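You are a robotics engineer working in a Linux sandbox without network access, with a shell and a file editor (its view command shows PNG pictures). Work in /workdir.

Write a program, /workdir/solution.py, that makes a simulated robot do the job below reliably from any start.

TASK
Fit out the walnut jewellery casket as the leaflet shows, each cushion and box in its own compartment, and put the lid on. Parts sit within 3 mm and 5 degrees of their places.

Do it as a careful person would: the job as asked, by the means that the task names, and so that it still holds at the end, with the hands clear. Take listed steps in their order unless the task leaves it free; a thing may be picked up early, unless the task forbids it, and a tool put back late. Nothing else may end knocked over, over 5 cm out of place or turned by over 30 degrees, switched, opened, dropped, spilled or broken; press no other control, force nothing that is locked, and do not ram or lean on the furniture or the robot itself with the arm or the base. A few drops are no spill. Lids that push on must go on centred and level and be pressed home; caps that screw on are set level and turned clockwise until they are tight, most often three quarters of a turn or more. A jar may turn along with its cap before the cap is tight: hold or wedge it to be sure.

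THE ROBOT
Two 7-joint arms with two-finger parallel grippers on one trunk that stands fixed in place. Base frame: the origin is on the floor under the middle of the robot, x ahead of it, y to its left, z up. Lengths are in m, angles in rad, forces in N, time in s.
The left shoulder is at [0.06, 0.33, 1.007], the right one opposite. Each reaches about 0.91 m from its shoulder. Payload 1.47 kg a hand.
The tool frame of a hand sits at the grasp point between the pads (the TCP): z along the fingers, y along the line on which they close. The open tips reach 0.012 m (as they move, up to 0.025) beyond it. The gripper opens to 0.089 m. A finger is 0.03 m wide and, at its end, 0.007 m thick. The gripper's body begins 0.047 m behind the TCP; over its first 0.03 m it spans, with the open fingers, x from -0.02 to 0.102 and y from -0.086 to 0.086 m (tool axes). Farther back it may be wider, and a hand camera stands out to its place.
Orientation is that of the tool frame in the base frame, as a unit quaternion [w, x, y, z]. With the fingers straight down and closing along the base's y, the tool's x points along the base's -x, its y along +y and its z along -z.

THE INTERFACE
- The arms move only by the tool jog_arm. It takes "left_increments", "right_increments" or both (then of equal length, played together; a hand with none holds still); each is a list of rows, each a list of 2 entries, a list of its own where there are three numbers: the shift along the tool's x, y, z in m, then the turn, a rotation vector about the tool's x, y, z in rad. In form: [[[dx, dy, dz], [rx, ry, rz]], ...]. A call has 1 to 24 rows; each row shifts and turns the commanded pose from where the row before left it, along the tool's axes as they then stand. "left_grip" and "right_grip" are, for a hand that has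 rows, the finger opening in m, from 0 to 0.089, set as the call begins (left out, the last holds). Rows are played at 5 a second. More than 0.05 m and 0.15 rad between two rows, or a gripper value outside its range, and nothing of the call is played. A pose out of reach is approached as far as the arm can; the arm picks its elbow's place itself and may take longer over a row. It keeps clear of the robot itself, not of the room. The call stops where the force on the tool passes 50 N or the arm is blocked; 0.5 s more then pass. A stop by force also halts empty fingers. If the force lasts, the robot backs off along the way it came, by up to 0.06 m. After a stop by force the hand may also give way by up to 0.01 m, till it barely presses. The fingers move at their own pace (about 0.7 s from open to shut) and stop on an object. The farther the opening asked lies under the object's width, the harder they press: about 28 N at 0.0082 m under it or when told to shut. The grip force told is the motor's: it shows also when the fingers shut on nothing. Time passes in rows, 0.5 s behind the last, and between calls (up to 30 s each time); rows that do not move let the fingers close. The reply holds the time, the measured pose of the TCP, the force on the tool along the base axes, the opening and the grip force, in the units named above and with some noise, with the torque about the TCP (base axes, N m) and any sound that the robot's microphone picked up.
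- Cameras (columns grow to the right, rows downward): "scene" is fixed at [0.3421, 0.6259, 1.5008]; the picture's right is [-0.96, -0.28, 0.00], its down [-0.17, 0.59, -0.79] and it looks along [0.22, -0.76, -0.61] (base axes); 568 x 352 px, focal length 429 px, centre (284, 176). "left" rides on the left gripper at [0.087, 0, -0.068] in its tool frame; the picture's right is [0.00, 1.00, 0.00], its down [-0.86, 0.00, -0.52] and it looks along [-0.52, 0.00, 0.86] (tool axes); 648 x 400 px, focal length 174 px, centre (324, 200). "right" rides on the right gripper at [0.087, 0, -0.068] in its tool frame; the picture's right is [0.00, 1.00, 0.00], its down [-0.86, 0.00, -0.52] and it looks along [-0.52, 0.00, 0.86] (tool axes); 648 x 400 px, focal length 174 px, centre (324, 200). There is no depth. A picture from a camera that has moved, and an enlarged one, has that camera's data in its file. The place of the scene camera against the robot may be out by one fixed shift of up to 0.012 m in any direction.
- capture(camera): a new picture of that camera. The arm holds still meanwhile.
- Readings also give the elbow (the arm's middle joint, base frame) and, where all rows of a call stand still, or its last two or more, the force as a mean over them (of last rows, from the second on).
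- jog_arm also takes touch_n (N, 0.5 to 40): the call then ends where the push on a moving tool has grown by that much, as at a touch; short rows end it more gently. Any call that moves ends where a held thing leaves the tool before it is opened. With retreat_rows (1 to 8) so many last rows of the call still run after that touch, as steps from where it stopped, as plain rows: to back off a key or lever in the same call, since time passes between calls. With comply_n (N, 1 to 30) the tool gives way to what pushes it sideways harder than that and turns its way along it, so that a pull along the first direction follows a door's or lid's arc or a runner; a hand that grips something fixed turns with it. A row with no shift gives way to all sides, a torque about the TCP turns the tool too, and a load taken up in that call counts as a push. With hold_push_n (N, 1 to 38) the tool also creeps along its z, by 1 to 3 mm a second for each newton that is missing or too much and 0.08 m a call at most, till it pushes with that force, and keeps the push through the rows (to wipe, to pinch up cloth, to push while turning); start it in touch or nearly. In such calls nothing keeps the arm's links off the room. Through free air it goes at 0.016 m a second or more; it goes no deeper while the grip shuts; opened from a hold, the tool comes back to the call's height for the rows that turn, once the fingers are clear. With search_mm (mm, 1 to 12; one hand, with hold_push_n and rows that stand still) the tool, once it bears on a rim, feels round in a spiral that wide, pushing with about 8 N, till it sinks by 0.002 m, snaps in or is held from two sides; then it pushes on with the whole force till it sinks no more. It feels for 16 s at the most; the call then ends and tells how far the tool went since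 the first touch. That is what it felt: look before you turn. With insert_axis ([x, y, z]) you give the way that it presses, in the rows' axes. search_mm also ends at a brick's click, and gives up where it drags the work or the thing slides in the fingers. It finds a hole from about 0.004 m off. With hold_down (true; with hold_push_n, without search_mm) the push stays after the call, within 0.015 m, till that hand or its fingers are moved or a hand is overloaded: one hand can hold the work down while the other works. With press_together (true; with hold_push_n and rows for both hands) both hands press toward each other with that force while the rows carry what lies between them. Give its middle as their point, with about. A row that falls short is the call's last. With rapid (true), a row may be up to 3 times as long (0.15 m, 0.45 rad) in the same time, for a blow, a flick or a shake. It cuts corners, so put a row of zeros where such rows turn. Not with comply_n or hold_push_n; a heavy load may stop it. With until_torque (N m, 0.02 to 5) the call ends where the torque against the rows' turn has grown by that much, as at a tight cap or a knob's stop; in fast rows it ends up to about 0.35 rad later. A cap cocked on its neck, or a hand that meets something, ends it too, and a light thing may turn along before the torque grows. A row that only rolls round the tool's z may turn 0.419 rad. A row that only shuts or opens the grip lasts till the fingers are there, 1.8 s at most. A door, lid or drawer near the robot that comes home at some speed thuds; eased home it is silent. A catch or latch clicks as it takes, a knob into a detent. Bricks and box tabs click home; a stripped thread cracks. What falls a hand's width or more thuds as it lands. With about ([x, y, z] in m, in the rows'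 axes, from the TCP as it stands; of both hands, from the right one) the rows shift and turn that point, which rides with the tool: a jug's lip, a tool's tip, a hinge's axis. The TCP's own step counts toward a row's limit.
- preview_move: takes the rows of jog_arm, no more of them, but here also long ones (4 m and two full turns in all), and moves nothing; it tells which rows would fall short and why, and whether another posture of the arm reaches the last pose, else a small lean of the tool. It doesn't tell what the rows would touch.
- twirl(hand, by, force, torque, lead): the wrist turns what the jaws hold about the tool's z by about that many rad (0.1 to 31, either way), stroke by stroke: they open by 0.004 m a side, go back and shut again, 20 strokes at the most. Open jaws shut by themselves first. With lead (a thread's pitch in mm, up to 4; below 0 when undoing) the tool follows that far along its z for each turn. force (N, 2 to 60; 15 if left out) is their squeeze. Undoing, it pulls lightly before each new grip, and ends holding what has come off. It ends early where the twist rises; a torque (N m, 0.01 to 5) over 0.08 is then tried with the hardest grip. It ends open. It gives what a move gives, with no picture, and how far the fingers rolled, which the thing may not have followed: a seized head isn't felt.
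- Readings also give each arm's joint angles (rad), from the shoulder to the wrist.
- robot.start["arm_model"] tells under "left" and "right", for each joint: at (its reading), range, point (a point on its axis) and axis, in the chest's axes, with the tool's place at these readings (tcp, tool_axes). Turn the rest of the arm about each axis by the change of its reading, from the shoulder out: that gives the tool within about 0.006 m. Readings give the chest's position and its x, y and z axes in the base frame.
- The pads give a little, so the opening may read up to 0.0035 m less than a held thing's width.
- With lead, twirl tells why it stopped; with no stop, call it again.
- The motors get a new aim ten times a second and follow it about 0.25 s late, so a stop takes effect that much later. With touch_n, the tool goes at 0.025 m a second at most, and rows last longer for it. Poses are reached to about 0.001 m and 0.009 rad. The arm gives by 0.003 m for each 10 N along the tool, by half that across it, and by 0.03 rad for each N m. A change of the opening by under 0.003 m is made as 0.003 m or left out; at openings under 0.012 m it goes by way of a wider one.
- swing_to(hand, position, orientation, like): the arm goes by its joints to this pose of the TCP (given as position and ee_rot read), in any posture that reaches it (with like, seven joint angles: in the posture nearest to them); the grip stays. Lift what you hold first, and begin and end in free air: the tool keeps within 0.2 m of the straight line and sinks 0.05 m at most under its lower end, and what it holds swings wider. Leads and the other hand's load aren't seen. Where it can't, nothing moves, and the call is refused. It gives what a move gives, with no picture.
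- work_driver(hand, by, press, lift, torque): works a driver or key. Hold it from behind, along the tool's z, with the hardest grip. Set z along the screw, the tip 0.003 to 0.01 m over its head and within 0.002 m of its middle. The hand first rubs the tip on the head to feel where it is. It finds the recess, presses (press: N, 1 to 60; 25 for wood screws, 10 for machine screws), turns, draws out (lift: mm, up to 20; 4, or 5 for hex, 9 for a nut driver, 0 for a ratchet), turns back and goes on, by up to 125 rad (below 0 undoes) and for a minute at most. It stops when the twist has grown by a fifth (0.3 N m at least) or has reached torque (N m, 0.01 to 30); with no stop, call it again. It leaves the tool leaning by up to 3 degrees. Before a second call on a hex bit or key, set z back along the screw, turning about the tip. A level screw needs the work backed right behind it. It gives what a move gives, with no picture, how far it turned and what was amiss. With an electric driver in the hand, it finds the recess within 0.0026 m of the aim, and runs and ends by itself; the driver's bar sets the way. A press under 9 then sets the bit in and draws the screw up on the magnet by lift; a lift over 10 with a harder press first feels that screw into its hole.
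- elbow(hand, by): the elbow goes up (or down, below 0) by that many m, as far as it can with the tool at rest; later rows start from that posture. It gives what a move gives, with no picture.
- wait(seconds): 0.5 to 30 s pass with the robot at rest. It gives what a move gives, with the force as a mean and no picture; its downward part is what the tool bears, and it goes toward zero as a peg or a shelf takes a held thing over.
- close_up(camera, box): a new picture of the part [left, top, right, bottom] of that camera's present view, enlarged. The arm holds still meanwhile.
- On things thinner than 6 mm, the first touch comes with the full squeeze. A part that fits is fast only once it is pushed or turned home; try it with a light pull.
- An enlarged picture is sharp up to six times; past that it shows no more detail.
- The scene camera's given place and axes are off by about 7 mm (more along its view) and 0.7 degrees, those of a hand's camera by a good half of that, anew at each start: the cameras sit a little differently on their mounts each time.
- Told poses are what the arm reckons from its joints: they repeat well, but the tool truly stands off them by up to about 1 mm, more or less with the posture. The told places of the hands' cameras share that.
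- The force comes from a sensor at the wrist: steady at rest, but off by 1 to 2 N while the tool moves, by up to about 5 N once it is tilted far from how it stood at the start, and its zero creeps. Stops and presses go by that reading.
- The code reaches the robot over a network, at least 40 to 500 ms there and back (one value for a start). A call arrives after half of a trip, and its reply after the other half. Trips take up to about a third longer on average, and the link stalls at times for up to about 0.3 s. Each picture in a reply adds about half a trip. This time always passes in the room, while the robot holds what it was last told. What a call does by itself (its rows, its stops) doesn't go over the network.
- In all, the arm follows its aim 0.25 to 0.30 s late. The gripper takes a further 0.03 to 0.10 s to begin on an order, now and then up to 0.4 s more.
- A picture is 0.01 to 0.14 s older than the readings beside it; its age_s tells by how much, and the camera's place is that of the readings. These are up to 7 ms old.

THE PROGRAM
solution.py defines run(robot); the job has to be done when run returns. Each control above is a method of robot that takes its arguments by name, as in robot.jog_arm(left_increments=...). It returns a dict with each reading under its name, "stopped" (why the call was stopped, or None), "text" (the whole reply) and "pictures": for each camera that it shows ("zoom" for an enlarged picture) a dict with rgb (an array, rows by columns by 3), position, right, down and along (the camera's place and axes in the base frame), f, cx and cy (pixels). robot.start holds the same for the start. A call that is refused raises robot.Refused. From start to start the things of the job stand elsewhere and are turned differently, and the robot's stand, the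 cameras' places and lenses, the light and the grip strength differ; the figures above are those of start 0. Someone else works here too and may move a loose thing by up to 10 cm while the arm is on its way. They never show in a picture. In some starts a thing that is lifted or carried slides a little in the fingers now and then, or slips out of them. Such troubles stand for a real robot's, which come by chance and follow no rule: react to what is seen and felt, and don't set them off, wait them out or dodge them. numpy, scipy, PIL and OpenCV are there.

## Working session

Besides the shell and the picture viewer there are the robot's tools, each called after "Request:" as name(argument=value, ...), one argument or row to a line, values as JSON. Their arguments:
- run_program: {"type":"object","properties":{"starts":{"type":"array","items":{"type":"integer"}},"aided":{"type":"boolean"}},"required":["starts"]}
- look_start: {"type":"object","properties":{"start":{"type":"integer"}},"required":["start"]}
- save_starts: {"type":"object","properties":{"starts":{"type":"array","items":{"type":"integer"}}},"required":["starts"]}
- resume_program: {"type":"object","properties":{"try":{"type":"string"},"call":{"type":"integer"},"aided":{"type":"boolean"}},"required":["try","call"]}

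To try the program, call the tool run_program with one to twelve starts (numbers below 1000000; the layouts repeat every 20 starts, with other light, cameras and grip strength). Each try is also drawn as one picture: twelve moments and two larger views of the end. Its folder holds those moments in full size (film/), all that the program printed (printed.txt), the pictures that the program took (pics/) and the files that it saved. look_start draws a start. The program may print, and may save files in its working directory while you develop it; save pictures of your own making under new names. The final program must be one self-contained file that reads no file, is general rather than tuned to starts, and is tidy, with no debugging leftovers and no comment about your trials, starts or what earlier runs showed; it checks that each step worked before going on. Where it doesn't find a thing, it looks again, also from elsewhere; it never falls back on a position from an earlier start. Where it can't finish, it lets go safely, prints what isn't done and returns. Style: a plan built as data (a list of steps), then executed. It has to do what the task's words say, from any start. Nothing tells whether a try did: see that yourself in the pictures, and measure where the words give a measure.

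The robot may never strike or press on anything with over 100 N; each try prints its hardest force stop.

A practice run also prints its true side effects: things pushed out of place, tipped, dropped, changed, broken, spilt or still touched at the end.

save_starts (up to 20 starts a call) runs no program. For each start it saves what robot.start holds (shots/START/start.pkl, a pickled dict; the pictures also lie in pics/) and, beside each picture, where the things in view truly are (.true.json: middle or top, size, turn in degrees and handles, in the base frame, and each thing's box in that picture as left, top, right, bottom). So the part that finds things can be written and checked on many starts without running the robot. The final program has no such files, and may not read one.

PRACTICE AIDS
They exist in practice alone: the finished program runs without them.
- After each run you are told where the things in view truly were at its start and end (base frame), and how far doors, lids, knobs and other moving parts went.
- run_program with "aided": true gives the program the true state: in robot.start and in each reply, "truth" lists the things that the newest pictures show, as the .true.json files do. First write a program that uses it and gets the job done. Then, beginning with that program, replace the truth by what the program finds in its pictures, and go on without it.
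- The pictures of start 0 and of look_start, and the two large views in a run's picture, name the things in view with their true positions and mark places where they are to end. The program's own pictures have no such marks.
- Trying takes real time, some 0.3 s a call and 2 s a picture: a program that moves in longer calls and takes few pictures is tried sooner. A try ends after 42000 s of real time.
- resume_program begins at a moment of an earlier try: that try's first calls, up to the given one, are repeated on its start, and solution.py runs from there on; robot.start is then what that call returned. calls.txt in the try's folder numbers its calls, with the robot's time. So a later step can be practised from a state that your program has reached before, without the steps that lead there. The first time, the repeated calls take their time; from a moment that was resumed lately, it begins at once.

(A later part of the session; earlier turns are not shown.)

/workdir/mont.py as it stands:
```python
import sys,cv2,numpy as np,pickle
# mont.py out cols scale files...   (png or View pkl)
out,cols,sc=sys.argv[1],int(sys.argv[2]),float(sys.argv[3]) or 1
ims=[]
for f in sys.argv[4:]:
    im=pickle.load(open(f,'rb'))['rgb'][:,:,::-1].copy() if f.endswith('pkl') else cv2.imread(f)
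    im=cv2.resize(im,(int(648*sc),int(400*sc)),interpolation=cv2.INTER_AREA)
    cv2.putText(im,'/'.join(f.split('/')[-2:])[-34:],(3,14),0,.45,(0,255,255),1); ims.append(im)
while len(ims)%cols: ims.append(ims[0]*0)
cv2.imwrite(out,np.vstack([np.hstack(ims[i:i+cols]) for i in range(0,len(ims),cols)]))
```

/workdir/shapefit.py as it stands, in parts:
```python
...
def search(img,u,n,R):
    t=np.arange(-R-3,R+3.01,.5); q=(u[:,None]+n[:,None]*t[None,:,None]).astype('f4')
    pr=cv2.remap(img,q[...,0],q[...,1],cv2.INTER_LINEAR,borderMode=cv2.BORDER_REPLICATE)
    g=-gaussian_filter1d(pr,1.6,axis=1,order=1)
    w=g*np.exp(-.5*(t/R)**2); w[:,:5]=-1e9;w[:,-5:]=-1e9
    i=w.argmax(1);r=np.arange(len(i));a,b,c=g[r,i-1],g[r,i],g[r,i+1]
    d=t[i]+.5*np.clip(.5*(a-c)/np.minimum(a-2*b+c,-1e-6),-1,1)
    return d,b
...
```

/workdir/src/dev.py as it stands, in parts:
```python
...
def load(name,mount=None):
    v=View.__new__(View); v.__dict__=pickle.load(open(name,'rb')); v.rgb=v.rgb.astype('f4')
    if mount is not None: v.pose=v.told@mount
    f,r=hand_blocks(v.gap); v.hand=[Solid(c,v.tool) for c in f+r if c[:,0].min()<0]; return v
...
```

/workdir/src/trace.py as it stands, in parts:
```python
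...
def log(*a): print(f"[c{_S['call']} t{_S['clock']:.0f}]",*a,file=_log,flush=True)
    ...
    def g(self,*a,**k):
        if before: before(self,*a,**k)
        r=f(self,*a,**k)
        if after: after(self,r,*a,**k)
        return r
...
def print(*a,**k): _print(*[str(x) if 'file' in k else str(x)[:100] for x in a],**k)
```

Request:
run_program(
  starts=[104,105,107,109,111,112],
  aided=true,
)

```text
start 104: the program ran to its end; ended at 709 s after 395 calls; force stops 0; side effects: none; picture: runs/015_start104/film.png
truly, at the start (base frame, m): long divider middle [0.743, -0.179, 0.837], turned -84.0 degrees; short divider middle [0.687, -0.15, 0.837], turned -84.0 degrees; short divider middle [0.633, -0.155, 0.837], turned -84.0 degrees; short divider middle [0.578, -0.161, 0.837], turned -84.0 degrees; ring cushion middle [0.589, -0.266, 0.837], turned -84.0 degrees; ring cushion middle [0.708, -0.353, 0.837], turned -15.0 degrees; ring cushion middle [0.542, -0.058, 0.837], turned 74.0 degrees; ring cushion middle [0.633, -0.355, 0.837], turned 83.0 degrees; enamel earring box middle [0.507, 0.333, 0.838], turned -95.0 degrees; enamel earring box middle [0.525, 0.251, 0.838], turned 6.0 degrees; enamel earring box middle [0.517, 0.184, 0.838], turned -93.0 degrees; glazed casket lid middle [0.636, 0.322, 0.84], turned -84.0 degrees; walnut jewellery casket middle [0.651, 0.068, 0.844], turned -84.0 degrees; casket work board middle [0.63, 0.035, 0.821], turned -84.0 degrees
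truly, at the end (base frame, m): long divider middle [0.652, 0.067, 0.843], turned -84.0 degrees; short divider middle [0.657, 0.017, 0.843], turned -174.0 degrees; short divider middle [0.647, 0.117, 0.843], turned -175.0 degrees; short divider middle [0.653, 0.068, 0.843], turned -174.0 degrees; ring cushion middle [0.643, -0.007, 0.873], turned -84.0 degrees; ring cushion middle [0.663, -0.294, 0.837], turned -16.0 degrees; ring cushion middle [0.628, -0.011, 0.843], turned 97.0 degrees; ring cushion middle [0.679, -0.081, 0.837], turned 91.0 degrees; enamel earring box middle [0.672, 0.068, 0.874], turned 111.0 degrees; enamel earring box middle [0.686, 0.044, 0.844], turned -84.0 degrees; enamel earring box middle [0.59, 0.032, 0.882], turned -136.0 degrees; glazed casket lid middle [0.647, 0.148, 0.89], turned -82.0 degrees; walnut jewellery casket middle [0.651, 0.067, 0.844], turned -84.0 degrees; casket work board middle [0.63, 0.035, 0.821], turned -84.0 degrees; curling wand switch middle [0.871, -0.322, 0.855], turned to -0.0 degrees (shut 0.0, open 50.0); curling wand middle [0.886, -0.421, 0.829], turned -84.0 degrees
truly, parts that move: wide middle drawer slides from 0 (shut) to 240 (open) mm: 0 at the start, 0 to 0 on the way, 0 at the end; roller drawer slides from 0 (shut) to 240 (open) mm: 0 at the start, 0 to 0 on the way, 0 at the end; curling wand switch turns from 0 (shut) to 50 (open) degrees: -0 at the start, -0 to -0 on the way, -0 at the end

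start 105: the program ran to its end; ended at 410 s after 217 calls; force stops 0; side effects: none; picture: runs/015_start105/film.png
truly, at the start (base frame, m): long divider middle [0.744, -0.211, 0.841], turned -95.0 degrees; short divider middle [0.696, -0.171, 0.841], turned -95.0 degrees; short divider middle [0.641, -0.166, 0.841], turned -95.0 degrees; short divider middle [0.586, -0.161, 0.841], turned -95.0 degrees; ring cushion middle [0.577, -0.266, 0.841], turned -95.0 degrees; ring cushion middle [0.679, -0.388, 0.839], turned 39.0 degrees; ring cushion middle [0.666, -0.274, 0.841], turned -95.0 degrees; ring cushion middle [0.594, -0.343, 0.841], turned -95.0 degrees; enamel earring box middle [0.62, 0.386, 0.842], turned 4.0 degrees; enamel earring box middle [0.597, 0.298, 0.842], turned 160.0 degrees; enamel earring box middle [0.585, 0.05, 0.842], turned 10.0 degrees; glazed casket lid middle [0.736, 0.302, 0.844], turned -95.0 degrees
truly, at the end (base frame, m): long divider middle [0.703, 0.05, 0.847], turned -95.0 degrees; short divider middle [0.696, -0.171, 0.841], turned -95.0 degrees; short divider middle [0.642, -0.166, 0.842], turned -95.0 degrees; short divider middle [0.649, -0.097, 0.86], turned -137.0 degrees; ring cushion middle [0.576, -0.266, 0.841], turned -95.0 degrees; ring cushion middle [0.679, -0.389, 0.839], turned 39.0 degrees; ring cushion middle [0.666, -0.274, 0.841], turned -95.0 degrees; ring cushion middle [0.613, -0.283, 0.865], turned -95.0 degrees; enamel earring box middle [0.62, 0.386, 0.842], turned 4.0 degrees; enamel earring box middle [0.625, 0.19, 0.842], turned 125.0 degrees; enamel earring box middle [0.585, 0.05, 0.842], turned 10.0 degrees; glazed casket lid middle [0.737, 0.297, 0.844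], turned -95.0 degrees; walnut jewellery casket middle [0.702, 0.049, 0.848], turned -95.0 degrees; rose face cloth middle [0.626, -0.595, 0.817], its own corners [[0.724, -0.74, 0.817], [0.77, -0.506, 0.817], [0.534, -0.456, 0.817], [0.487, -0.691, 0.817]], 100% lying open; wide middle drawer middle [0.705, 0.214, 0.711], slid to 0.0 (shut 0.0, open 0.24); casket work board middle [0.675, 0.021, 0.825], turned -95.0 degrees
truly, parts that move: wide middle drawer slides from 0 (shut) to 240 (open) mm: 0 at the start, 0 to 0 on the way, 0 at the end; curling wand switch turns from 0 (shut) to 50 (open) degrees: -0 at the start, -0 to -0 on the way, -0 at the end; roller drawer slides from 0 (shut) to 240 (open) mm: 0 at the start, 0 to 0 on the way, 0 at the end

start 107: the program ran to its end; ended at 435 s after 210 calls; force stops 0; side effects: none; picture: runs/015_start107/film.png
truly, at the start (base frame, m): long divider middle [0.688, -0.098, 0.847], turned -86.0 degrees; short divider middle [0.634, -0.067, 0.847], turned -86.0 degrees; short divider middle [0.579, -0.071, 0.847], turned -86.0 degrees; short divider middle [0.524, -0.075, 0.847], turned -86.0 degrees; ring cushion middle [0.532, -0.18, 0.846], turned -86.0 degrees; ring cushion middle [0.603, -0.25, 0.846], turned -120.0 degrees; ring cushion middle [0.708, -0.257, 0.846], turned 57.0 degrees; ring cushion middle [0.519, -0.277, 0.846], turned 33.0 degrees; enamel earring box middle [0.475, 0.433, 0.847], turned 4.0 degrees; enamel earring box middle [0.482, 0.338, 0.847], turned 4.0 degrees; enamel earring box middle [0.489, 0.243, 0.847], turned 4.0 degrees; glazed casket lid middle [0.595, 0.407, 0.85], turned -86.0 degrees; walnut jewellery casket middle [0.603, 0.151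, 0.854], turned -86.0 degrees; casket work board middle [0.582, 0.12, 0.83], turned -86.0 degrees; wide middle drawer middle [0.579, 0.315, 0.716], slid to 0.0 (shut 0.0, open 0.24)
truly, at the end (base frame, m): long divider middle [0.579, 0.147, 0.859], turned -96.0 degrees; short divider middle [0.596, 0.168, 0.861], turned -168.0 degrees; short divider middle [0.579, -0.071, 0.847], turned -86.0 degrees; short divider middle [0.502, -0.062, 0.84], turned -90.0 degrees; ring cushion middle [0.532, -0.18, 0.846], turned -86.0 degrees; ring cushion middle [0.603, -0.25, 0.846], turned -120.0 degrees; ring cushion middle [0.708, -0.257, 0.846], turned 57.0 degrees; ring cushion middle [0.545, -0.125, 0.855], turned 62.0 degrees; enamel earring box middle [0.475, 0.433, 0.847], turned 4.0 degrees; enamel earring box middle [0.626, 0.131, 0.853], turned -71.0 degrees; enamel earring box middle [0.489, 0.243, 0.847], turned 4.0 degrees; glazed casket lid middle [0.595, 0.401, 0.85], turned -85.0 degrees; walnut jewellery casket middle [0.603, 0.151, 0.854], turned -86.0 degrees; casket work board middle [0.582, 0.12, 0.83], turned -86.0 degrees; hair dryer middle [0.816, 0.518, 0.855], turned -86.0 degrees; casket leaflet middle [0.826, 0.098, 0.952], turned -83.0 degrees
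truly, parts that move: wide middle drawer slides from 0 (shut) to 240 (open) mm: 0 at the start, 0 to 0 on the way, 0 at the end; roller drawer slides from 0 (shut) to 240 (open) mm: 0 at the start, 0 to 0 on the way, 0 at the end; curling wand switch turns from 0 (shut) to 50 (open) degrees: -0 at the start, -0 to -0 on the way, -0 at the end; cream drawer slides from 0 (shut) to 240 (open) mm: 0 at the start, 0 to 0 on the way, 0 at the end

start 109: the program ran to its end; ended at 2177 s after 1301 calls; force stops 0; side effects: none; picture: runs/015_start109/film.png
truly, at the start (base frame, m): long divider middle [0.646, -0.28, 0.844], turned -96.0 degrees; short divider middle [0.597, -0.24, 0.844], turned -96.0 degrees; short divider middle [0.543, -0.234, 0.844], turned -96.0 degrees; short divider middle [0.488, -0.228, 0.844], turned -96.0 degrees; ring cushion middle [0.477, -0.333, 0.844], turned -96.0 degrees; ring cushion middle [0.544, -0.428, 0.844], turned -50.0 degrees; ring cushion middle [0.674, -0.435, 0.839], turned 143.0 degrees; ring cushion middle [0.47, -0.404, 0.844], turned -96.0 degrees; enamel earring box middle [0.529, 0.28, 0.844], turned -6.0 degrees; enamel earring box middle [0.528, 0.37, 0.842], turned 62.0 degrees; enamel earring box middle [0.516, 0.156, 0.844], turned 38.0 degrees; glazed casket lid middle [0.643, 0.233, 0.847], turned -96.0 degrees; walnut jewellery casket middle [0.606, -0.019, 0.851], turned -96.0 degrees; casket work board middle [0.579, -0.047, 0.828], turned -96.0 degrees
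truly, at the end (base frame, m): long divider middle [0.516, 0.107, 0.844], turned 175.0 degrees; short divider middle [0.465, 0.111, 0.832], turned -95.0 degrees; short divider middle [0.482, 0.006, 0.832], turned -96.0 degrees; short divider middle [0.612, 0.03, 0.85], turned 174.0 degrees; ring cushion middle [0.56, -0.091, 0.868], turned -97.0 degrees; ring cushion middle [0.604, -0.146, 0.851], turned 90.0 degrees; ring cushion middle [0.629, -0.095, 0.864], turned -100.0 degrees; ring cushion middle [0.583, -0.046, 0.85], turned 73.0 degrees; enamel earring box middle [0.576, -0.057, 0.913], turned -61.0 degrees; enamel earring box middle [0.639, -0.042, 0.863], turned 76.0 degrees; enamel earring box middle [0.516, 0.034, 0.86], turned -98.0 degrees; glazed casket lid middle [0.616, 0.031, 0.895], turned -97.0 degrees; walnut jewellery casket middle [0.606, -0.02, 0.851], turned -96.0 degrees; casket work board middle [0.579, -0.047, 0.828], turned -96.0 degrees; casket leaflet middle [0.817, -0.027, 0.95], turned -94.0 degrees; wide middle drawer middle [0.611, 0.146, 0.714], slid to 0.0 (shut 0.0, open 0.24)
truly, parts that move: roller drawer slides from 0 (shut) to 240 (open) mm: 0 at the start, 0 to 0 on the way, 0 at the end; wide middle drawer slides from 0 (shut) to 240 (open) mm: 0 at the start, 0 to 0 on the way, 0 at the end; curling wand switch turns from 0 (shut) to 50 (open) degrees: -0 at the start, -0 to -0 on the way, -0 at the end
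long divider, lengthwise: the long divider does not sit in its place
long divider, lengthwise: no long divider was found
long divider, lengthwise: no long divider was found
long divider, lengthwise: no long divider was found
long divider, lengthwise: no long divider was found
long divider, lengthwise: no long divider was found
short divider, right slots: the short divider does not sit in its place
short divider, right slots: the short divider does not go in
short divider, right slots: the short divider does not go in
short divider, right slots: the short divider does not show in the fingers
short divider, right slots: the short divider does not show in the fingers
short divider, right slots: the short divider does not go in
short divider, middle slots: the short divider does not show in the fingers
short divider, middle slots: the right arm fell short of its aim
short divider, middle slots: the right arm fell short of its aim
short divider, middle slots: the fingers met something at the short divider
short divider, middle slots: the fingers met something at the short divider
short divider, middle slots: the fingers met something at the short divider
short divider, left slots: the fingers met something at the short divider
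short divider, left slots: the fingers met something at the short divider
short divider, left slots: the fingers met something at the short divider

start 111: the program ran to its end; ended at 377 s after 204 calls; force stops 0; side effects: none; picture: runs/015_start111/film.png
truly, at the start (base frame, m): long divider middle [0.71, -0.347, 0.856], turned -94.0 degrees; short divider middle [0.661, -0.308, 0.856], turned -94.0 degrees; short divider middle [0.606, -0.304, 0.856], turned -94.0 degrees; short divider middle [0.551, -0.3, 0.856], turned -94.0 degrees; ring cushion middle [0.543, -0.404, 0.855], turned -94.0 degrees; ring cushion middle [0.61, -0.498, 0.855], turned -72.0 degrees; ring cushion middle [0.633, -0.411, 0.855], turned -94.0 degrees; ring cushion middle [0.538, -0.476, 0.855], turned -94.0 degrees; enamel earring box middle [0.576, 0.301, 0.853], turned -36.0 degrees; enamel earring box middle [0.555, 0.094, 0.856], turned 173.0 degrees; enamel earring box middle [0.565, 0.02, 0.856], turned -4.0 degrees; glazed casket lid middle [0.694, 0.166, 0.859], turned -94.0 degrees
truly, at the end (base frame, m): long divider middle [0.71, -0.347, 0.856], turned -94.0 degrees; short divider middle [0.664, -0.263, 0.852], turned -134.0 degrees; short divider middle [0.605, -0.308, 0.856], turned -94.0 degrees; short divider middle [0.562, -0.286, 0.861], turned -101.0 degrees; ring cushion middle [0.543, -0.404, 0.855], turned -94.0 degrees; ring cushion middle [0.61, -0.498, 0.855], turned -72.0 degrees; ring cushion middle [0.633, -0.411, 0.855], turned -94.0 degrees; ring cushion middle [0.629, -0.16, 0.861], turned -92.0 degrees; enamel earring box middle [0.576, 0.301, 0.853], turned -36.0 degrees; enamel earring box middle [0.555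, 0.094, 0.856], turned 172.0 degrees; enamel earring box middle [0.565, 0.02, 0.856], turned -4.0 degrees; glazed casket lid middle [0.665, -0.088, 0.897], turned -94.0 degrees; walnut jewellery casket middle [0.664, -0.088, 0.863], turned -94.0 degrees; casket work board middle [0.638, -0.116, 0.839], turned -94.0 degrees; casket leaflet middle [0.876, -0.136, 0.961], turned -92.0 degrees; wide middle drawer middle [0.665, 0.078, 0.725], slid to 0.0 (shut 0.0, open 0.24)
truly, parts that move: wide middle drawer slides from 0 (shut) to 240 (open) mm: 0 at the start, 0 to 0 on the way, 0 at the end; roller drawer slides from 0 (shut) to 240 (open) mm: 0 at the start, 0 to 0 on the way, 0 at the end; curling wand switch turns from 0 (shut) to 50 (open) degrees: -0 at the start, -0 to -0 on the way, -0 at the end

start 112: the program crashed; ended at 1572 s after 986 calls; force stops 0; side effects: casket short0 is still touched; picture: runs/015_start112/film.png
truly, at the start (base frame, m): long divider middle [0.76, -0.186, 0.851], turned -91.0 degrees; short divider middle [0.708, -0.15, 0.851], turned -91.0 degrees; short divider middle [0.653, -0.149, 0.851], turned -91.0 degrees; short divider middle [0.598, -0.148, 0.851], turned -91.0 degrees; ring cushion middle [0.596, -0.253, 0.85], turned -91.0 degrees; ring cushion middle [0.668, -0.368, 0.848], turned 24.0 degrees; ring cushion middle [0.686, -0.255, 0.85], turned -91.0 degrees; ring cushion middle [0.594, -0.325, 0.85], turned -91.0 degrees; enamel earring box middle [0.592, 0.412, 0.851], turned -61.0 degrees; enamel earring box middle [0.597, 0.267, 0.851], turned -1.0 degrees; enamel earring box middle [0.595, 0.172, 0.851], turned -1.0 degrees; glazed casket lid middle [0.716, 0.325,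 0.854], turned -91.0 degrees; walnut jewellery casket middle [0.699, 0.07, 0.858], turned -91.0 degrees; casket work board middle [0.675, 0.041, 0.834], turned -91.0 degrees
truly, at the end (base frame, m): long divider middle [0.7, 0.071, 0.869], turned -91.0 degrees; short divider middle [0.699, 0.072, 0.96], turned -2.0 degrees; short divider middle [0.653, -0.149, 0.851], turned -91.0 degrees; short divider middle [0.699, 0.02, 0.863], turned 179.0 degrees; ring cushion middle [0.621, -0.27, 0.85], turned -93.0 degrees; ring cushion middle [0.668, -0.369, 0.848], turned 24.0 degrees; ring cushion middle [0.686, -0.255, 0.85], turned -91.0 degrees; ring cushion middle [0.594, -0.324, 0.85], turned -91.0 degrees; enamel earring box middle [0.592, 0.412, 0.851], turned -61.0 degrees; enamel earring box middle [0.597, 0.268, 0.851], turned -1.0 degrees; enamel earring box middle [0.595, 0.173, 0.851], turned -1.0 degrees; glazed casket lid middle [0.716, 0.325, 0.854], turned -91.0 degrees; walnut jewellery casket middle [0.699, 0.071, 0.858], turned -91.0 degrees; casket work board middle [0.675, 0.041, 0.834], turned -91.0 degrees; casket leaflet middle [0.905, 0.029, 0.956], turned -92.0 degrees; wide middle drawer middle [0.691, 0.235, 0.72], slid to 0.0 (shut 0.0, open 0.24)
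truly, parts that move: wide middle drawer slides from 0 (shut) to 240 (open) mm: 0 at the start, 0 to 0 on the way, 0 at the end; curling wand switch turns from 0 (shut) to 50 (open) degrees: -0 at the start, -0 to -0 on the way, -0 at the end; roller drawer slides from 0 (shut) to 240 (open) mm: 0 at the start, 0 to 0 on the way, 0 at the end
r does not show in the fingers
Traceback (most recent call last):
  File "solution.py", line 1420, in carry_out
    if self.attempt(step):
       ~~~~~~~~~~~~^^^^^^
  File "solution.py", line 1410, in attempt
    self.insert(GUIDED[step.kind.form] * MM)
    ~~~~~~~~~~~^^^^^^^^^^^^^^^^^^^^^^^^^^^^^
  File "solution.py", line 1332, in insert
    self.line_up(shifted(goal, to_mouth))
    ~~~~~~~~~~~~^^^^^^^^^^^^^^^^^^^^^^^^^
  File "solution.py", line 1320, in line_up
    self.measure_held()
    ~~~~~~~~~~~~~~~~~^^
  File "solution.py", line 1475, in g
    r=f(self,*a,**k)
  File "solution.py", line 1312, in measure_held
    raise Trouble(f"the {thing.kind.name} does not show in the fingers")
<run_path>.Trouble: the short divider does not show in the fingers

During handling of the above exception, another exception occurred:

Traceback (most recent call last):
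  File "solution.py", line 1537, in run
    if i<k: F.carry_out(step); continue
            ~~~~~~~~~~~^^^^^^
  File "solution.py", line 1475, in g
    r=f(self,*a,**k)
  File "solution.py", line 1424, in carry_out
    self.recover()
    ~~~~~~~~~~~~^^
  File "solution.py", line 1475, in g
    r=f(self,*a,**k)
  File "solution.py", line 1392, in recover
    self.put_down(set_down_place(self.bench, arm, self.held, self.in_hand))
                  ~~~~~~~~~~~~~~^^^^^^^^^^^^^^^^^^^^^^^^^^^^^^^^^^^^^^^^^^
  File "solution.py", line 1041, in set_down_place
    raise Trouble(f"there is no room to put the {thing.kind.name} down")
<run_path>.Trouble: there is no room to put the short divider down

During handling of the above exception, another exception occurred:

Traceback (most recent call last):
  File "solution.py", line 1555, in run
    except (Trouble,IndexError) as t: log('X',t); F.recover()
                                                  ~~~~~~~~~^^
  File "solution.py", line 1475, in g
    r=f(self,*a,**k)
  File "solution.py", line 1392, in recover
    self.put_down(set_down_place(self.bench, arm, self.held, self.in_hand))
                  ~~~~~~~~~~~~~~^^^^^^^^^^^^^^^^^^^^^^^^^^^^^^^^^^^^^^^^^^
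  File "solution.py", line 1041, in set_down_place
    raise Trouble(f"there is no room to put the {thing.kind.name} down")
<run_path>.Trouble: there is no room to put the short divider down
```

```bash
cd /workdir && for s in 109 112; do echo == $s; grep -v "fit \[\|stop right" runs/015_start$s/log.txt | grep -B32 -m1 "TROUBLE" | cut -c1-170; done; grep -c square runs/015_start*/log.txt
```

```text
== 109
[c43 t98] cal left [-0.03, 1.76, 0.19, 0.01, 0.09, -0.07] [606.32, -18.84, 828.68, 0.0, 0.0, -5.64] leaf 227.0
[c44 t102]    q left [-0.1, -0.3, 0.4, 2.4, 0.2, 0.5, -0.0]
[c46 t104]    q left [-0.2, -0.1, 0.3, 2.3, 0.1, 0.5, -0.1]
[c47 t104]  scan [15, 16] 2s lid[9, 255, 0, 0, 0, 0] teal box[-109, 165, 0, 0, 0, 133] yellow box[-118, 372, -1, -4, 31, 157] white box[-109, 290, 0, 0, 0, 90]
[c48 t111]    q right [-0.8, -0.3, 1.4, 2.2, 0.3, 0.6, 0.2]
[c51 t119]    q right [-0.7, 0.0, 1.3, 2.1, -0.3, 0.6, 0.5]
[c52 t119]  scan [17, 18] 4s
[c54 t130]    q right [-0.4, -0.6, 0.5, 2.6, 0.4, 0.7, -0.2]
[c56 t132]    q right [-0.6, -0.4, 0.5, 2.5, 0.3, 0.6, -0.2]
[c57 t132]  scan [19, 20] 4s red cushion[-98, -325, 0, 0, 0, 0] red cushion[-22, -413, 0, 0, 0, -134] blue cushion[104, -407, -4, 9, 14, 59] blue cushion[-98, -397, 0, 0,
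[c57 t132] MODE 4
[c57 t132] STEP long divider, lengthwise
[c58 t139]    q right [-0.3, -0.1, 0.4, 2.4, 0.5, 0.5, -0.9]
[c60 t142]    q right [-0.4, 0.1, 0.3, 2.2, 0.4, 0.5, -0.9]
[c61 t142]  scan [21, 22] 1s blue cushion[104, -406, -3, 10, 16, 58] long divider[64, -255, 1, 0, 0, 90]
[c61 t142]  pick long divider[64, -255, 1, 0, 0, 90] right at [-27.0, 0.0, 40.0] head 0 lean 0 w 0.005 0.019 drop 0.0
[c62 t148]    q right [-0.2, 0.4, 0.3, 1.7, -0.1, 1.1, -1.3]
[c66 t153]   feel False left [-0.33, 0.15, -0.24] F [0.0, 0.1, 0.1] T [-0.01, -0.01, 0.01]
[c70 t159]  picked gap 0.0049 26.2 F [0.0, 0.1, -0.1]
[c71 t163]    q right [0.2, 0.6, 0.4, 1.4, -0.2, 1.2, -0.9]
[c72 t166]    q left [-0.0, -0.5, 0.0, 2.6, 0.7, 0.6, -0.5]
[c74 t166]   held vs goal [-1.63, -1.34, 53.08, -0.03, -0.28, 0.32] slip [-1.58, -0.12, -0.29, -0.2, -0.12, 0.27]
[c80 t172]   held vs goal [-1.01, 0.27, 40.43, -0.2, -0.3, 0.31] slip [-2.4, -0.26, -1.14, -0.37, -0.14, 0.26]
[c86 t178]   held vs goal [0.44, 0.2, 41.43, -0.35, -0.3, -0.21] slip [-2.32, -0.33, -0.84, -0.52, -0.15, 0.31]
[c87 t184]   feel True left [0.04, -0.07, -16.0] F [-0.6, -0.8, 1.8] T [0.15, -0.02, 0.07] part [0.58, -0.19, 13.8, -0.09, -0.7, -0.13]
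[c91 t187]   lies [-0.03, 0.11, 15.68, 0.81, -2.86, -0.49]
[c93 t192]   feel True left [0.18, 1.14, -43.01] F [-0.2, 0.1, 0.9] T [-0.03, -0.01, 0.01]
[c96 t194]   lies [0.02, -0.99, 21.8, -2.25, -5.16, -0.6]
[c98 t200]   feel True left [-0.24, 0.77, -34.46] F [-0.1, 0.4, 1.0] T [-0.03, -0.01, 0.01]
[c101 t201]   lies [-0.06, -1.61, 21.83, -2.31, -5.27, -0.74]
[c103 t208]   feel True left [0.42, 3.36, -34.44] F [-0.7, -0.4, 3.5] T [-0.03, 0.09, 0.01]
[c106 t210]   lies [-0.06, -2.56, 20.82, -2.7, -5.1, -0.94]
[c106 t210] TROUBLE the long divider does not sit in its place
== 112
[c21 t54]    q right [-0.1, 0.8, 0.7, 1.3, -0.1, 0.8, -0.9]
[c23 t56]    q right [0.2, 0.8, 0.5, 1.2, -0.2, 0.7, -0.4]
[c28 t62] cal right [1.76, -0.81, -4.74, -0.06, 0.23, 0.02] [700.69, 70.17, 835.34, 0.0, 0.0, -1.3] leaf 226.0
[c30 t71]    q left [-0.1, 0.5, 0.8, 1.7, -1.0, 1.1, 1.6]
[c32 t75]    q left [-0.6, 0.6, 1.2, 1.7, -0.6, 1.1, 0.4]
[c35 t83]    square left [-0.3, -0.8, 0.0, 2.4, 0.1, 1.4, -0.3]
[c36 t87]    q left [0.1, 0.5, 0.1, 1.5, 0.5, 1.0, -1.5]
[c38 t90]    q left [0.3, 0.6, 0.1, 1.5, 0.5, 0.7, -1.1]
[c43 t96] cal left [-2.06, 3.17, 5.75, -0.4, 0.11, 0.1] [700.69, 70.17, 835.34, 0.0, 0.0, -1.3] leaf 226.0
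[c44 t99]    q left [0.3, -0.1, -0.2, 2.2, -0.1, 0.6, 0.1]
[c46 t102]    q left [0.2, 0.1, -0.3, 2.0, 0.1, 0.6, -0.1]
[c47 t102]  scan [15, 16] 2s lid[10, 255, 0, 0, 0, 0] teal box[-108, 100, 0, 0, 0, 90] yellow box[-108, 195, 0, 0, 0, 90] white box[-116, 339, 0, 0, 0, 30]
[c48 t108]    q left [0.5, 0.1, -0.0, 2.0, -0.2, 0.6, 0.4]
[c50 t110]    q left [0.4, 0.2, -0.1, 1.8, -0.1, 0.6, 0.3]
[c51 t110]  scan [17, 18] 4s teal box[-108, 100, 0, 0, 0, 90]
[c52 t118]    q right [-1.0, -0.3, 1.2, 2.2, 0.4, 0.6, -0.1]
[c55 t126]    q right [-0.9, 0.1, 1.0, 2.1, -0.2, 0.6, 0.2]
[c56 t126]  scan [19, 20] 5s red cushion[-97, -325, 0, 0, 0, 0] red cushion[-23, -434, -3, 12, -20, 116] blue cushion[-97, -397, -1, 0, 0, 0] blue cushion[-8, -325, 0, 0,
[c56 t126] MODE 4
[c56 t126] STEP long divider, lengthwise
[c58 t138]    q right [-1.9, -0.4, 2.2, 2.0, 0.5, 0.5, -0.2]
[c61 t146]    q right [-0.5, 0.5, 0.8, 1.8, -0.7, 0.6, 0.6]
[c62 t146]  scan [21, 22] 0s long divider[65, -255, -1, 0, 0, 90]
[c62 t146]  pick long divider[65, -255, -1, 0, 0, 90] right at [-33.0, 0.0, 44.0] head 0 lean 34 w 0.005 0.019 drop 0.0
[c63 t151]    q right [-0.5, 1.2, 1.2, 0.9, -0.5, 1.3, -1.3]
[c67 t157]   feel False left [0.26, 0.53, 0.73] F [0.5, -0.6, -0.1] T [0.07, 0.08, 0.05]
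[c71 t162]  picked gap 0.005 26.3 F [0.3, -0.1, -0.3]
[c73 t171]    q right [-0.2, 1.2, 1.2, 1.1, -0.6, 1.1, -0.9]
[c74 t174]    q left [0.6, -0.4, -0.8, 2.4, 0.3, 0.6, -0.3]
[c76 t174]   held vs goal [-1.33, 1.42, 51.68, -0.38, 0.22, 0.38] slip [-0.85, -0.34, 0.16, -0.18, 0.1, 0.08]
[c82 t180]   held vs goal [0.13, -0.05, 41.1, 0.06, 0.19, -0.19] slip [-0.59, -0.27, 0.13, -0.34, 0.16, 0.08]
[c83 t186]   feel True left [9.23, 0.31, -14.16] F [0.3, -0.8, 1.6] T [0.24, 0.08, 0.06] part [-0.08, -0.43, 14.57, 0.04, -0.3, -0.11]
[c87 t189] TROUBLE the long divider does not show in its place
runs/015_start104/log.txt:3
runs/015_start105/log.txt:4
runs/015_start107/log.txt:3
runs/015_start109/log.txt:2
runs/015_start111/log.txt:3
runs/015_start112/log.txt:4
```

```bash
cd /workdir && grep -B3 "  lies" runs/015_start109/log.txt | grep "fit \[[0-9]*, " | head -8 | cut -c1-100; grep -B5 -m1 TROUBLE runs/015_start112/log.txt | cut -c1-120; R=runs/015_start109; Q=runs/015_start112; python mont.py v/a.png 2 1.2 $R/v031.pkl $R/v032.pkl $R/v033.pkl $R/v034.pkl $Q/v029.pkl $Q/v030.pkl
```

```text
[c91 t187]     fit [31, 32]  q0.37 s0.93 [0.03, 0.05, 1.73, 1.17, -2.86, -0.54]
[c91 t187]     fit [31, 32]  q0.58 s0.93 [-0.03, 0.11, -0.32, 0.81, -2.86, -0.49]
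[c91 t187]     fit [31, 32]  q0.45 s0.95 [0.05, -0.86, -2.15, -2.08, -5.01, -0.59]
[c96 t194]     fit [33, 34]  q0.19 s0.79 [0.0, -1.43, -0.57, -3.49, -0.1, -0.55]
[c96 t194]     fit [33, 34]  q0.42 s0.83 [0.08, -1.11, 0.3, -2.54, -4.84, -0.62]
[c96 t194]     fit [33, 34]  q0.43 s0.88 [0.02, -0.99, -2.2, -2.25, -5.16, -0.6]
[c101 t201]     fit [35, 36]  q0.31 s0.77 [-0.04, -3.04, -0.7, -5.43, -0.49, -0.96]
[c101 t201]     fit [35, 36]  q0.36 s0.84 [-0.05, -2.4, -0.74, -4.66, -3.39, -1.18]
[c87 t189]     fit [30] casket q0.92 s0.54 [-0.17, -0.11, 1.0, -0.1, -0.17, -0.02]
[c87 t189]     fit [29, 30]  q0.30 s0.91 [-0.06, -0.83, 6.18, -1.28, -0.55, 0.0]
[c87 t189]     fit [29, 30]  q0.32 s0.93 [0.05, -0.89, 1.62, -1.27, -3.53, -0.09]
[c87 t189]     fit [29, 30]  q0.26 s0.99 [0.06, -0.28, -0.62, 0.17, -3.0, -0.06]
[c87 t189]     fit [29, 30]  q0.32 s0.96 [0.01, -0.77, -1.92, -0.81, -4.85, -0.15]
[c87 t189] TROUBLE the long divider does not show in its place
```

View /workdir/v/a.png

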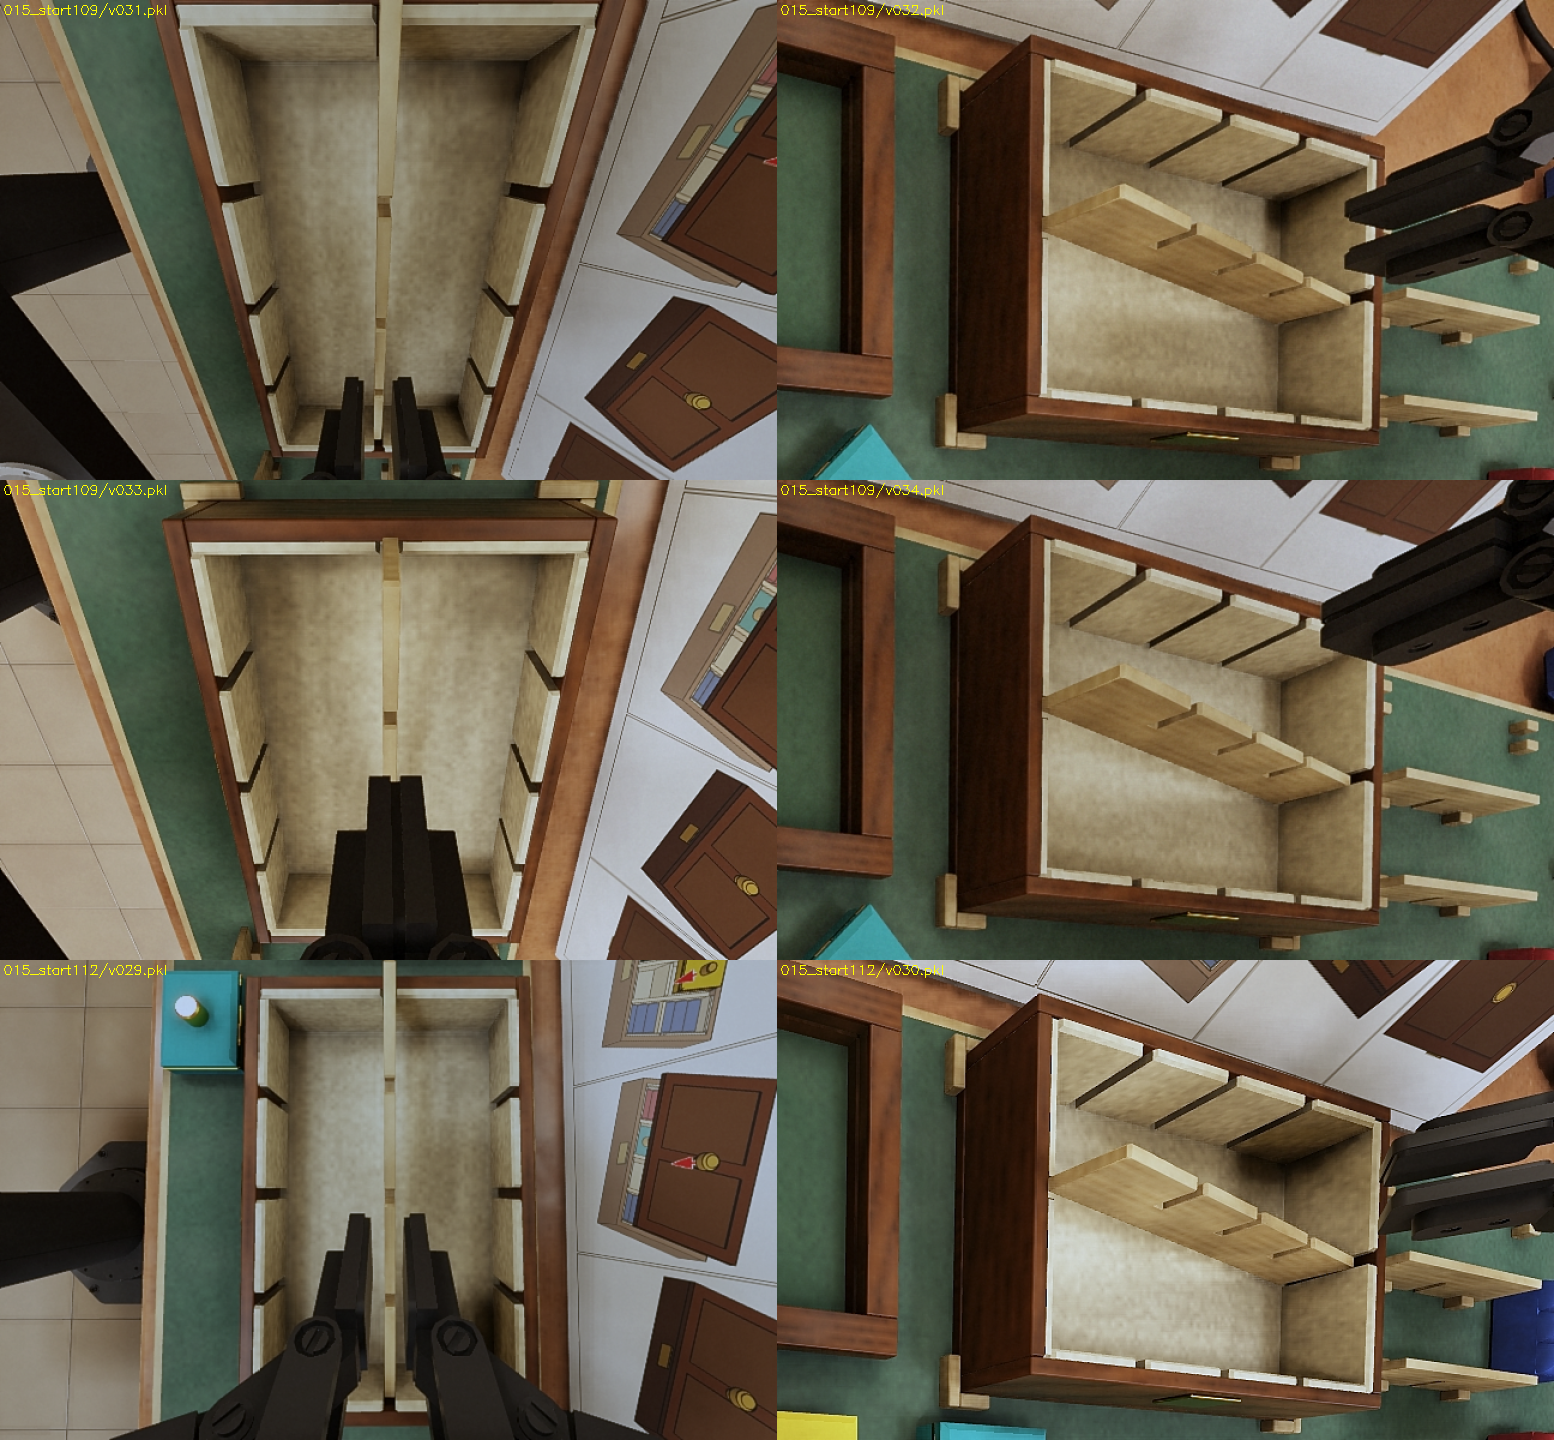

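```bash
cd /workdir && python - <<'E'
import json,glob,re,numpy as np
T=json.load(open(glob.glob('shots/3/pics/*scene*.true.json')[0]))
for t in (T if isinstance(T,list) else T.get('things',T)):
    if 'divider' in t['name'] or 'walnut' in t['name']: print(t['name'],t.get('size'))
rows=[]
for f in sorted(glob.glob('runs/01[235]_start*/log.txt')):
    held=None
    for l in open(f):
        if 'TROUBLE' in l and ('sit in' in l or 'its place' in l): break
        m=re.search(r' pick (\w+) (\w+).* at \[(\S+),.*head (\S+) lean (\S+)',l)
        if m: g=m.groups(); held=None
        if 'held vs goal' in l: held=eval(l.split('goal')[1].split('slip')[0])
        if 'feel' in l and 'part' in l and held and g[1]=='divider':
            p=eval(l.split('part')[1]); s=1 if g[3]=='0' else -1; T=eval(l.split(' T ')[1].split('part')[0])
            rows.append((g[0],round(s*held[0],2),round(s*p[0],2),held[1],held[5],round(p[2]),T[:2],float(g[2])*s,g[4],f[5:17]))
for r in sorted(rows): print(*r,'MISS' if r[5]>2 else '')
E
```

```text
long divider [0.202, 0.005, 0.03]
short divider [0.127, 0.005, 0.03]
short divider [0.127, 0.005, 0.03]
short divider [0.127, 0.005, 0.03]
walnut jewellery casket [0.217, 0.144, 0.044]
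long -1.31 -0.43 -0.21 -0.26 -1 [-0.04, 0.0] -27.0 0 013_start109 
long -1.01 -1.44 -0.49 -0.12 0 [-0.09, -0.1] -28.0 20 015_start104 
long -0.58 -0.18 0.09 0.0 0 [0.0, -0.09] -29.0 27 015_start105 
long -0.53 -0.77 0.14 -0.15 1 [-0.11, -0.06] 67.0 40 013_start104 
long -0.46 0.02 -0.51 0.04 0 [-0.06, 0.06] -28.0 20 012_start6/l 
long -0.45 -0.39 0.07 -0.07 0 [-0.25, 0.05] -33.0 34 012_start10/ 
long -0.42 0.04 -0.09 -0.11 0 [-0.04, -0.16] -28.0 20 013_start107 
long -0.32 0.22 -0.66 0.05 0 [-0.15, 0.0] -29.0 27 013_start105 
long -0.2 0.71 0.23 0.27 0 [0.04, -0.01] -27.0 10 012_start1/l 
long -0.18 0.27 -0.33 0.19 37 [0.13, -0.07] -28.0 20 015_start104 MISS
long -0.17 0.67 0.02 0.11 0 [-0.29, 0.04] -27.0 10 012_start14/ 
long 0.01 0.19 0.1 0.12 14 [0.09, 0.03] -27.0 10 013_start115 MISS
long 0.13 -0.08 -0.05 -0.19 15 [0.24, 0.08] -33.0 34 015_start112 MISS
long 0.43 -0.26 -0.25 -0.19 0 [-0.01, -0.02] -27.0 10 013_start115 
long 0.44 0.58 0.2 -0.21 14 [0.15, -0.02] -27.0 0 015_start109 MISS
long 0.55 0.77 0.18 0.2 37 [0.12, -0.07] -28.0 20 015_start104 MISS
long 0.61 0.75 0.07 -0.03 0 [0.01, 0.02] -27.0 0 013_start111 
long 0.8 0.7 0.26 -0.2 24 [0.02, 0.02] -27.0 10 013_start115 MISS
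long 1.63 -0.27 -0.02 -0.24 0 [-0.11, 0.05] -28.0 20 013_start108 
short -0.87 -0.81 0.47 0.22 -1 [-0.07, -0.01] -27.0 0 013_start109 
short -0.53 0.43 0.34 -0.17 0 [0.13, 0.21] 27.0 10 013_start108 
short -0.5 -0.01 0.21 0.13 0 [0.07, -0.03] -40.0 10 013_start105 
short -0.46 0.57 0.08 0.22 0 [-0.13, 0.07] -27.0 10 012_start10/ 
short -0.41 0.35 -0.35 0.08 0 [0.0, 0.18] -41.0 20 013_start105 
short -0.38 -0.02 -0.12 -0.19 0 [-0.07, -0.15] -27.0 10 013_start111 
short -0.37 0.42 0.02 0.21 0 [-0.09, 0.0] -27.0 10 013_start107 
short -0.37 0.48 -0.11 -0.04 0 [-0.1, -0.04] -27.0 10 015_start104 
short -0.35 0.46 0.15 0.1 0 [0.08, 0.17] -27.0 10 013_start108 
short -0.32 0.57 -0.4 -0.16 0 [0.04, 0.17] -27.0 10 012_start6/l 
short -0.27 0.14 0.13 -0.39 0 [-0.02, -0.04] -27.0 0 012_start14/ 
short -0.15 -1.02 -0.01 0.02 0 [-0.11, 0.05] -27.0 10 012_start10/ 
short -0.15 0.59 -0.05 -0.04 0 [-0.07, 0.08] -27.0 0 013_start109 
short -0.14 0.64 -0.2 -0.2 0 [-0.15, 0.04] -27.0 10 012_start10/ 
short -0.12 0.44 -0.16 -0.21 13 [-0.02, -0.02] -27.0 10 013_start111 MISS
short -0.11 0.31 0.2 -0.18 0 [0.0, 0.06] -27.0 10 012_start6/l 
short -0.03 -0.86 0.32 0.01 -1 [-0.17, 0.14] -27.0 10 015_start104 
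short -0.02 0.12 -0.21 -0.06 0 [-0.01, 0.07] -27.0 0 013_start111 
short 0.02 0.65 0.31 0.17 0 [0.03, -0.05] -27.0 10 013_start105 
short 0.03 0.34 -0.44 -0.08 -3 [-0.06, -0.01] -27.0 0 013_start109 
short 0.05 0.18 0.07 -0.12 13 [0.07, 0.11] -27.0 10 013_start108 MISS
short 0.09 0.65 0.2 -0.03 0 [0.0, 0.2] -27.0 10 012_start6/l 
short 0.12 -1.27 -0.19 0.0 0 [-0.08, -0.05] -40.0 10 013_start104 
short 0.14 -0.2 0.2 0.13 0 [0.0, -0.04] 27.0 0 013_start107 
short 0.15 0.06 -0.31 0.07 0 [-0.03, 0.03] -27.0 10 013_start115 
short 0.16 0.11 -0.09 0.03 0 [-0.09, -0.02] -27.0 10 013_start104 
short 0.22 -0.74 -0.31 0.22 0 [-0.09, -0.07] -27.0 10 013_start104 
short 0.23 0.38 -0.19 0.24 0 [-0.01, -0.04] -27.0 0 013_start111 
short 0.25 -0.88 -0.06 0.1 0 [-0.12, -0.03] -40.0 10 015_start104 
short 0.25 0.25 -0.04 -0.17 0 [-0.07, 0.15] -27.0 10 012_start1/l 
short 0.25 0.29 0.05 -0.12 -1 [0.02, -0.02] -27.0 0 012_start1/l 
short 0.27 -0.19 0.26 -0.38 3 [0.02, -0.08] -27.0 10 013_start105 MISS
short 0.29 -0.09 0.43 0.01 -1 [-0.02, -0.02] -27.0 0 013_start115 
short 0.31 -0.73 0.15 -0.15 -2 [-0.03, -0.11] -27.0 10 012_start1/l 
short 0.32 0.27 -0.13 0.14 13 [0.05, -0.06] -40.0 10 013_start105 MISS
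short 0.37 0.04 0.18 0.29 34 [0.05, -0.02] -40.0 10 013_start105 MISS
short 0.43 0.37 0.26 -0.32 36 [-0.09, 0.02] -27.0 0 013_start109 MISS
short 0.46 -0.71 0.12 -0.02 0 [-0.05, 0.04] -27.0 10 013_start115 
short 0.57 0.95 0.14 -0.16 0 [0.07, 0.14] -27.0 10 013_start108 
short 0.6 -1.0 0.09 0.22 0 [-0.03, 0.0] -27.0 10 013_start107 
short 0.63 0.55 -0.04 0.49 36 [0.0, 0.01] -27.0 10 013_start111 MISS
short 0.68 0.57 -0.11 -0.43 35 [-0.07, 0.01] -27.0 0 013_start109 MISS
```

```bash
cd /workdir && grep -h LOST runs/015_start*/log.txt | cut -d' ' -f4- | cut -c1-60 | paste - - ; python - <<'E'
import glob,pickle,cv2,numpy as np
ims=[]
for f in sorted(glob.glob('runs/01[235]_start*/lost*.pkl')):
    st,vs,pose,k=pickle.load(open(f,'rb'))
    im=pickle.load(open(f[:f.rindex('/')]+f'/v{vs[0]:03d}.pkl','rb'))['rgb'][40:360,140:508,::-1].copy()
    im=cv2.resize(im,(276,240),interpolation=cv2.INTER_AREA); cv2.putText(im,f[14:17]+'/'+str(vs[0])+' '+k[0][:9],(3,14),0,.45,(0,255,255),1); ims.append(im)
while len(ims)%7: ims.append(ims[0]*0)
cv2.imwrite('v/a.png',np.vstack([np.hstack(ims[i:i+7]) for i in range(0,len(ims),7)]))
E
```

```text
81 0.8 blue cushion[11, -152, 58, 0, 0, 177]	89 0.9 blue cushion[-31, -75, 60, 0, 0, 180]
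97 0.66 red cushion[-17, -75, 61, 0, 0, 0]	108 0.71 teal box[-67, 67, 60, 0, 0, 176]
116 0.99 yellow box[31, -25, 60, 0, 0, 0]	124 0.93 white box[22, 41, 60, 0, 0, 11]
132 0.71 lid[4, 95, 62, -1, 0, 0]	37 0.27 short divider[-38, -208, 61, 0, 0, 84]
45 0.48 short divider[-53, -130, 61, 0, 0, 56]	53 0.2 blue cushion[-71, -380, 61, 0, 0, 0]
61 0.44 yellow box[-69, 143, 61, 0, 0, 48]	69 0.19 lid[11, 254, 61, 0, 0, 0]
25 0.88 long divider[10, -38, 62, 0, 0, 90]	33 0.23 short divider[-90, -208, 61, 0, 0, 84]
41 0.66 short divider[11, -77, 60, 0, 0, 34]	49 0.51 blue cushion[-80, -267, 61, 0, 0, 146]
57 0.98 yellow box[31, -25, 60, 0, 0, 0]	65 0.22 lid[10, 255, 60, 0, 0, 0]
349 0.91 blue cushion[39, -103, 61, -1, 1, 170]	357 0.91 blue cushion[-36, -94, 60, 0, 0, 0]
365 0.67 red cushion[13, -97, 61, 0, 0, 16]	373 0.68 red cushion[-54, -70, 59, 0, 0, 0]
381 0.59 teal box[-63, 84, 60, 0, 0, 56]	389 0.97 yellow box[32, -24, 60, 0, 0, -180]
397 0.65 white box[-29, 140, 60, 0, 0, 39]	405 0.79 lid[3, 57, 60, 0, 0, 0]
25 0.16 long divider[64, -254, 47, 0, 0, 90]	33 0.19 short divider[-90, -207, 60, 0, 0, 84]
41 0.41 short divider[14, -147, 60, 0, 0, 62]	49 0.98 blue cushion[-31, -75, 59, 0, 0, 0]
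57 0.19 yellow box[-124, 173, 61, 0, 0, 87]	65 0.95 lid[0, 0, 61, 0, 0, 0]
```

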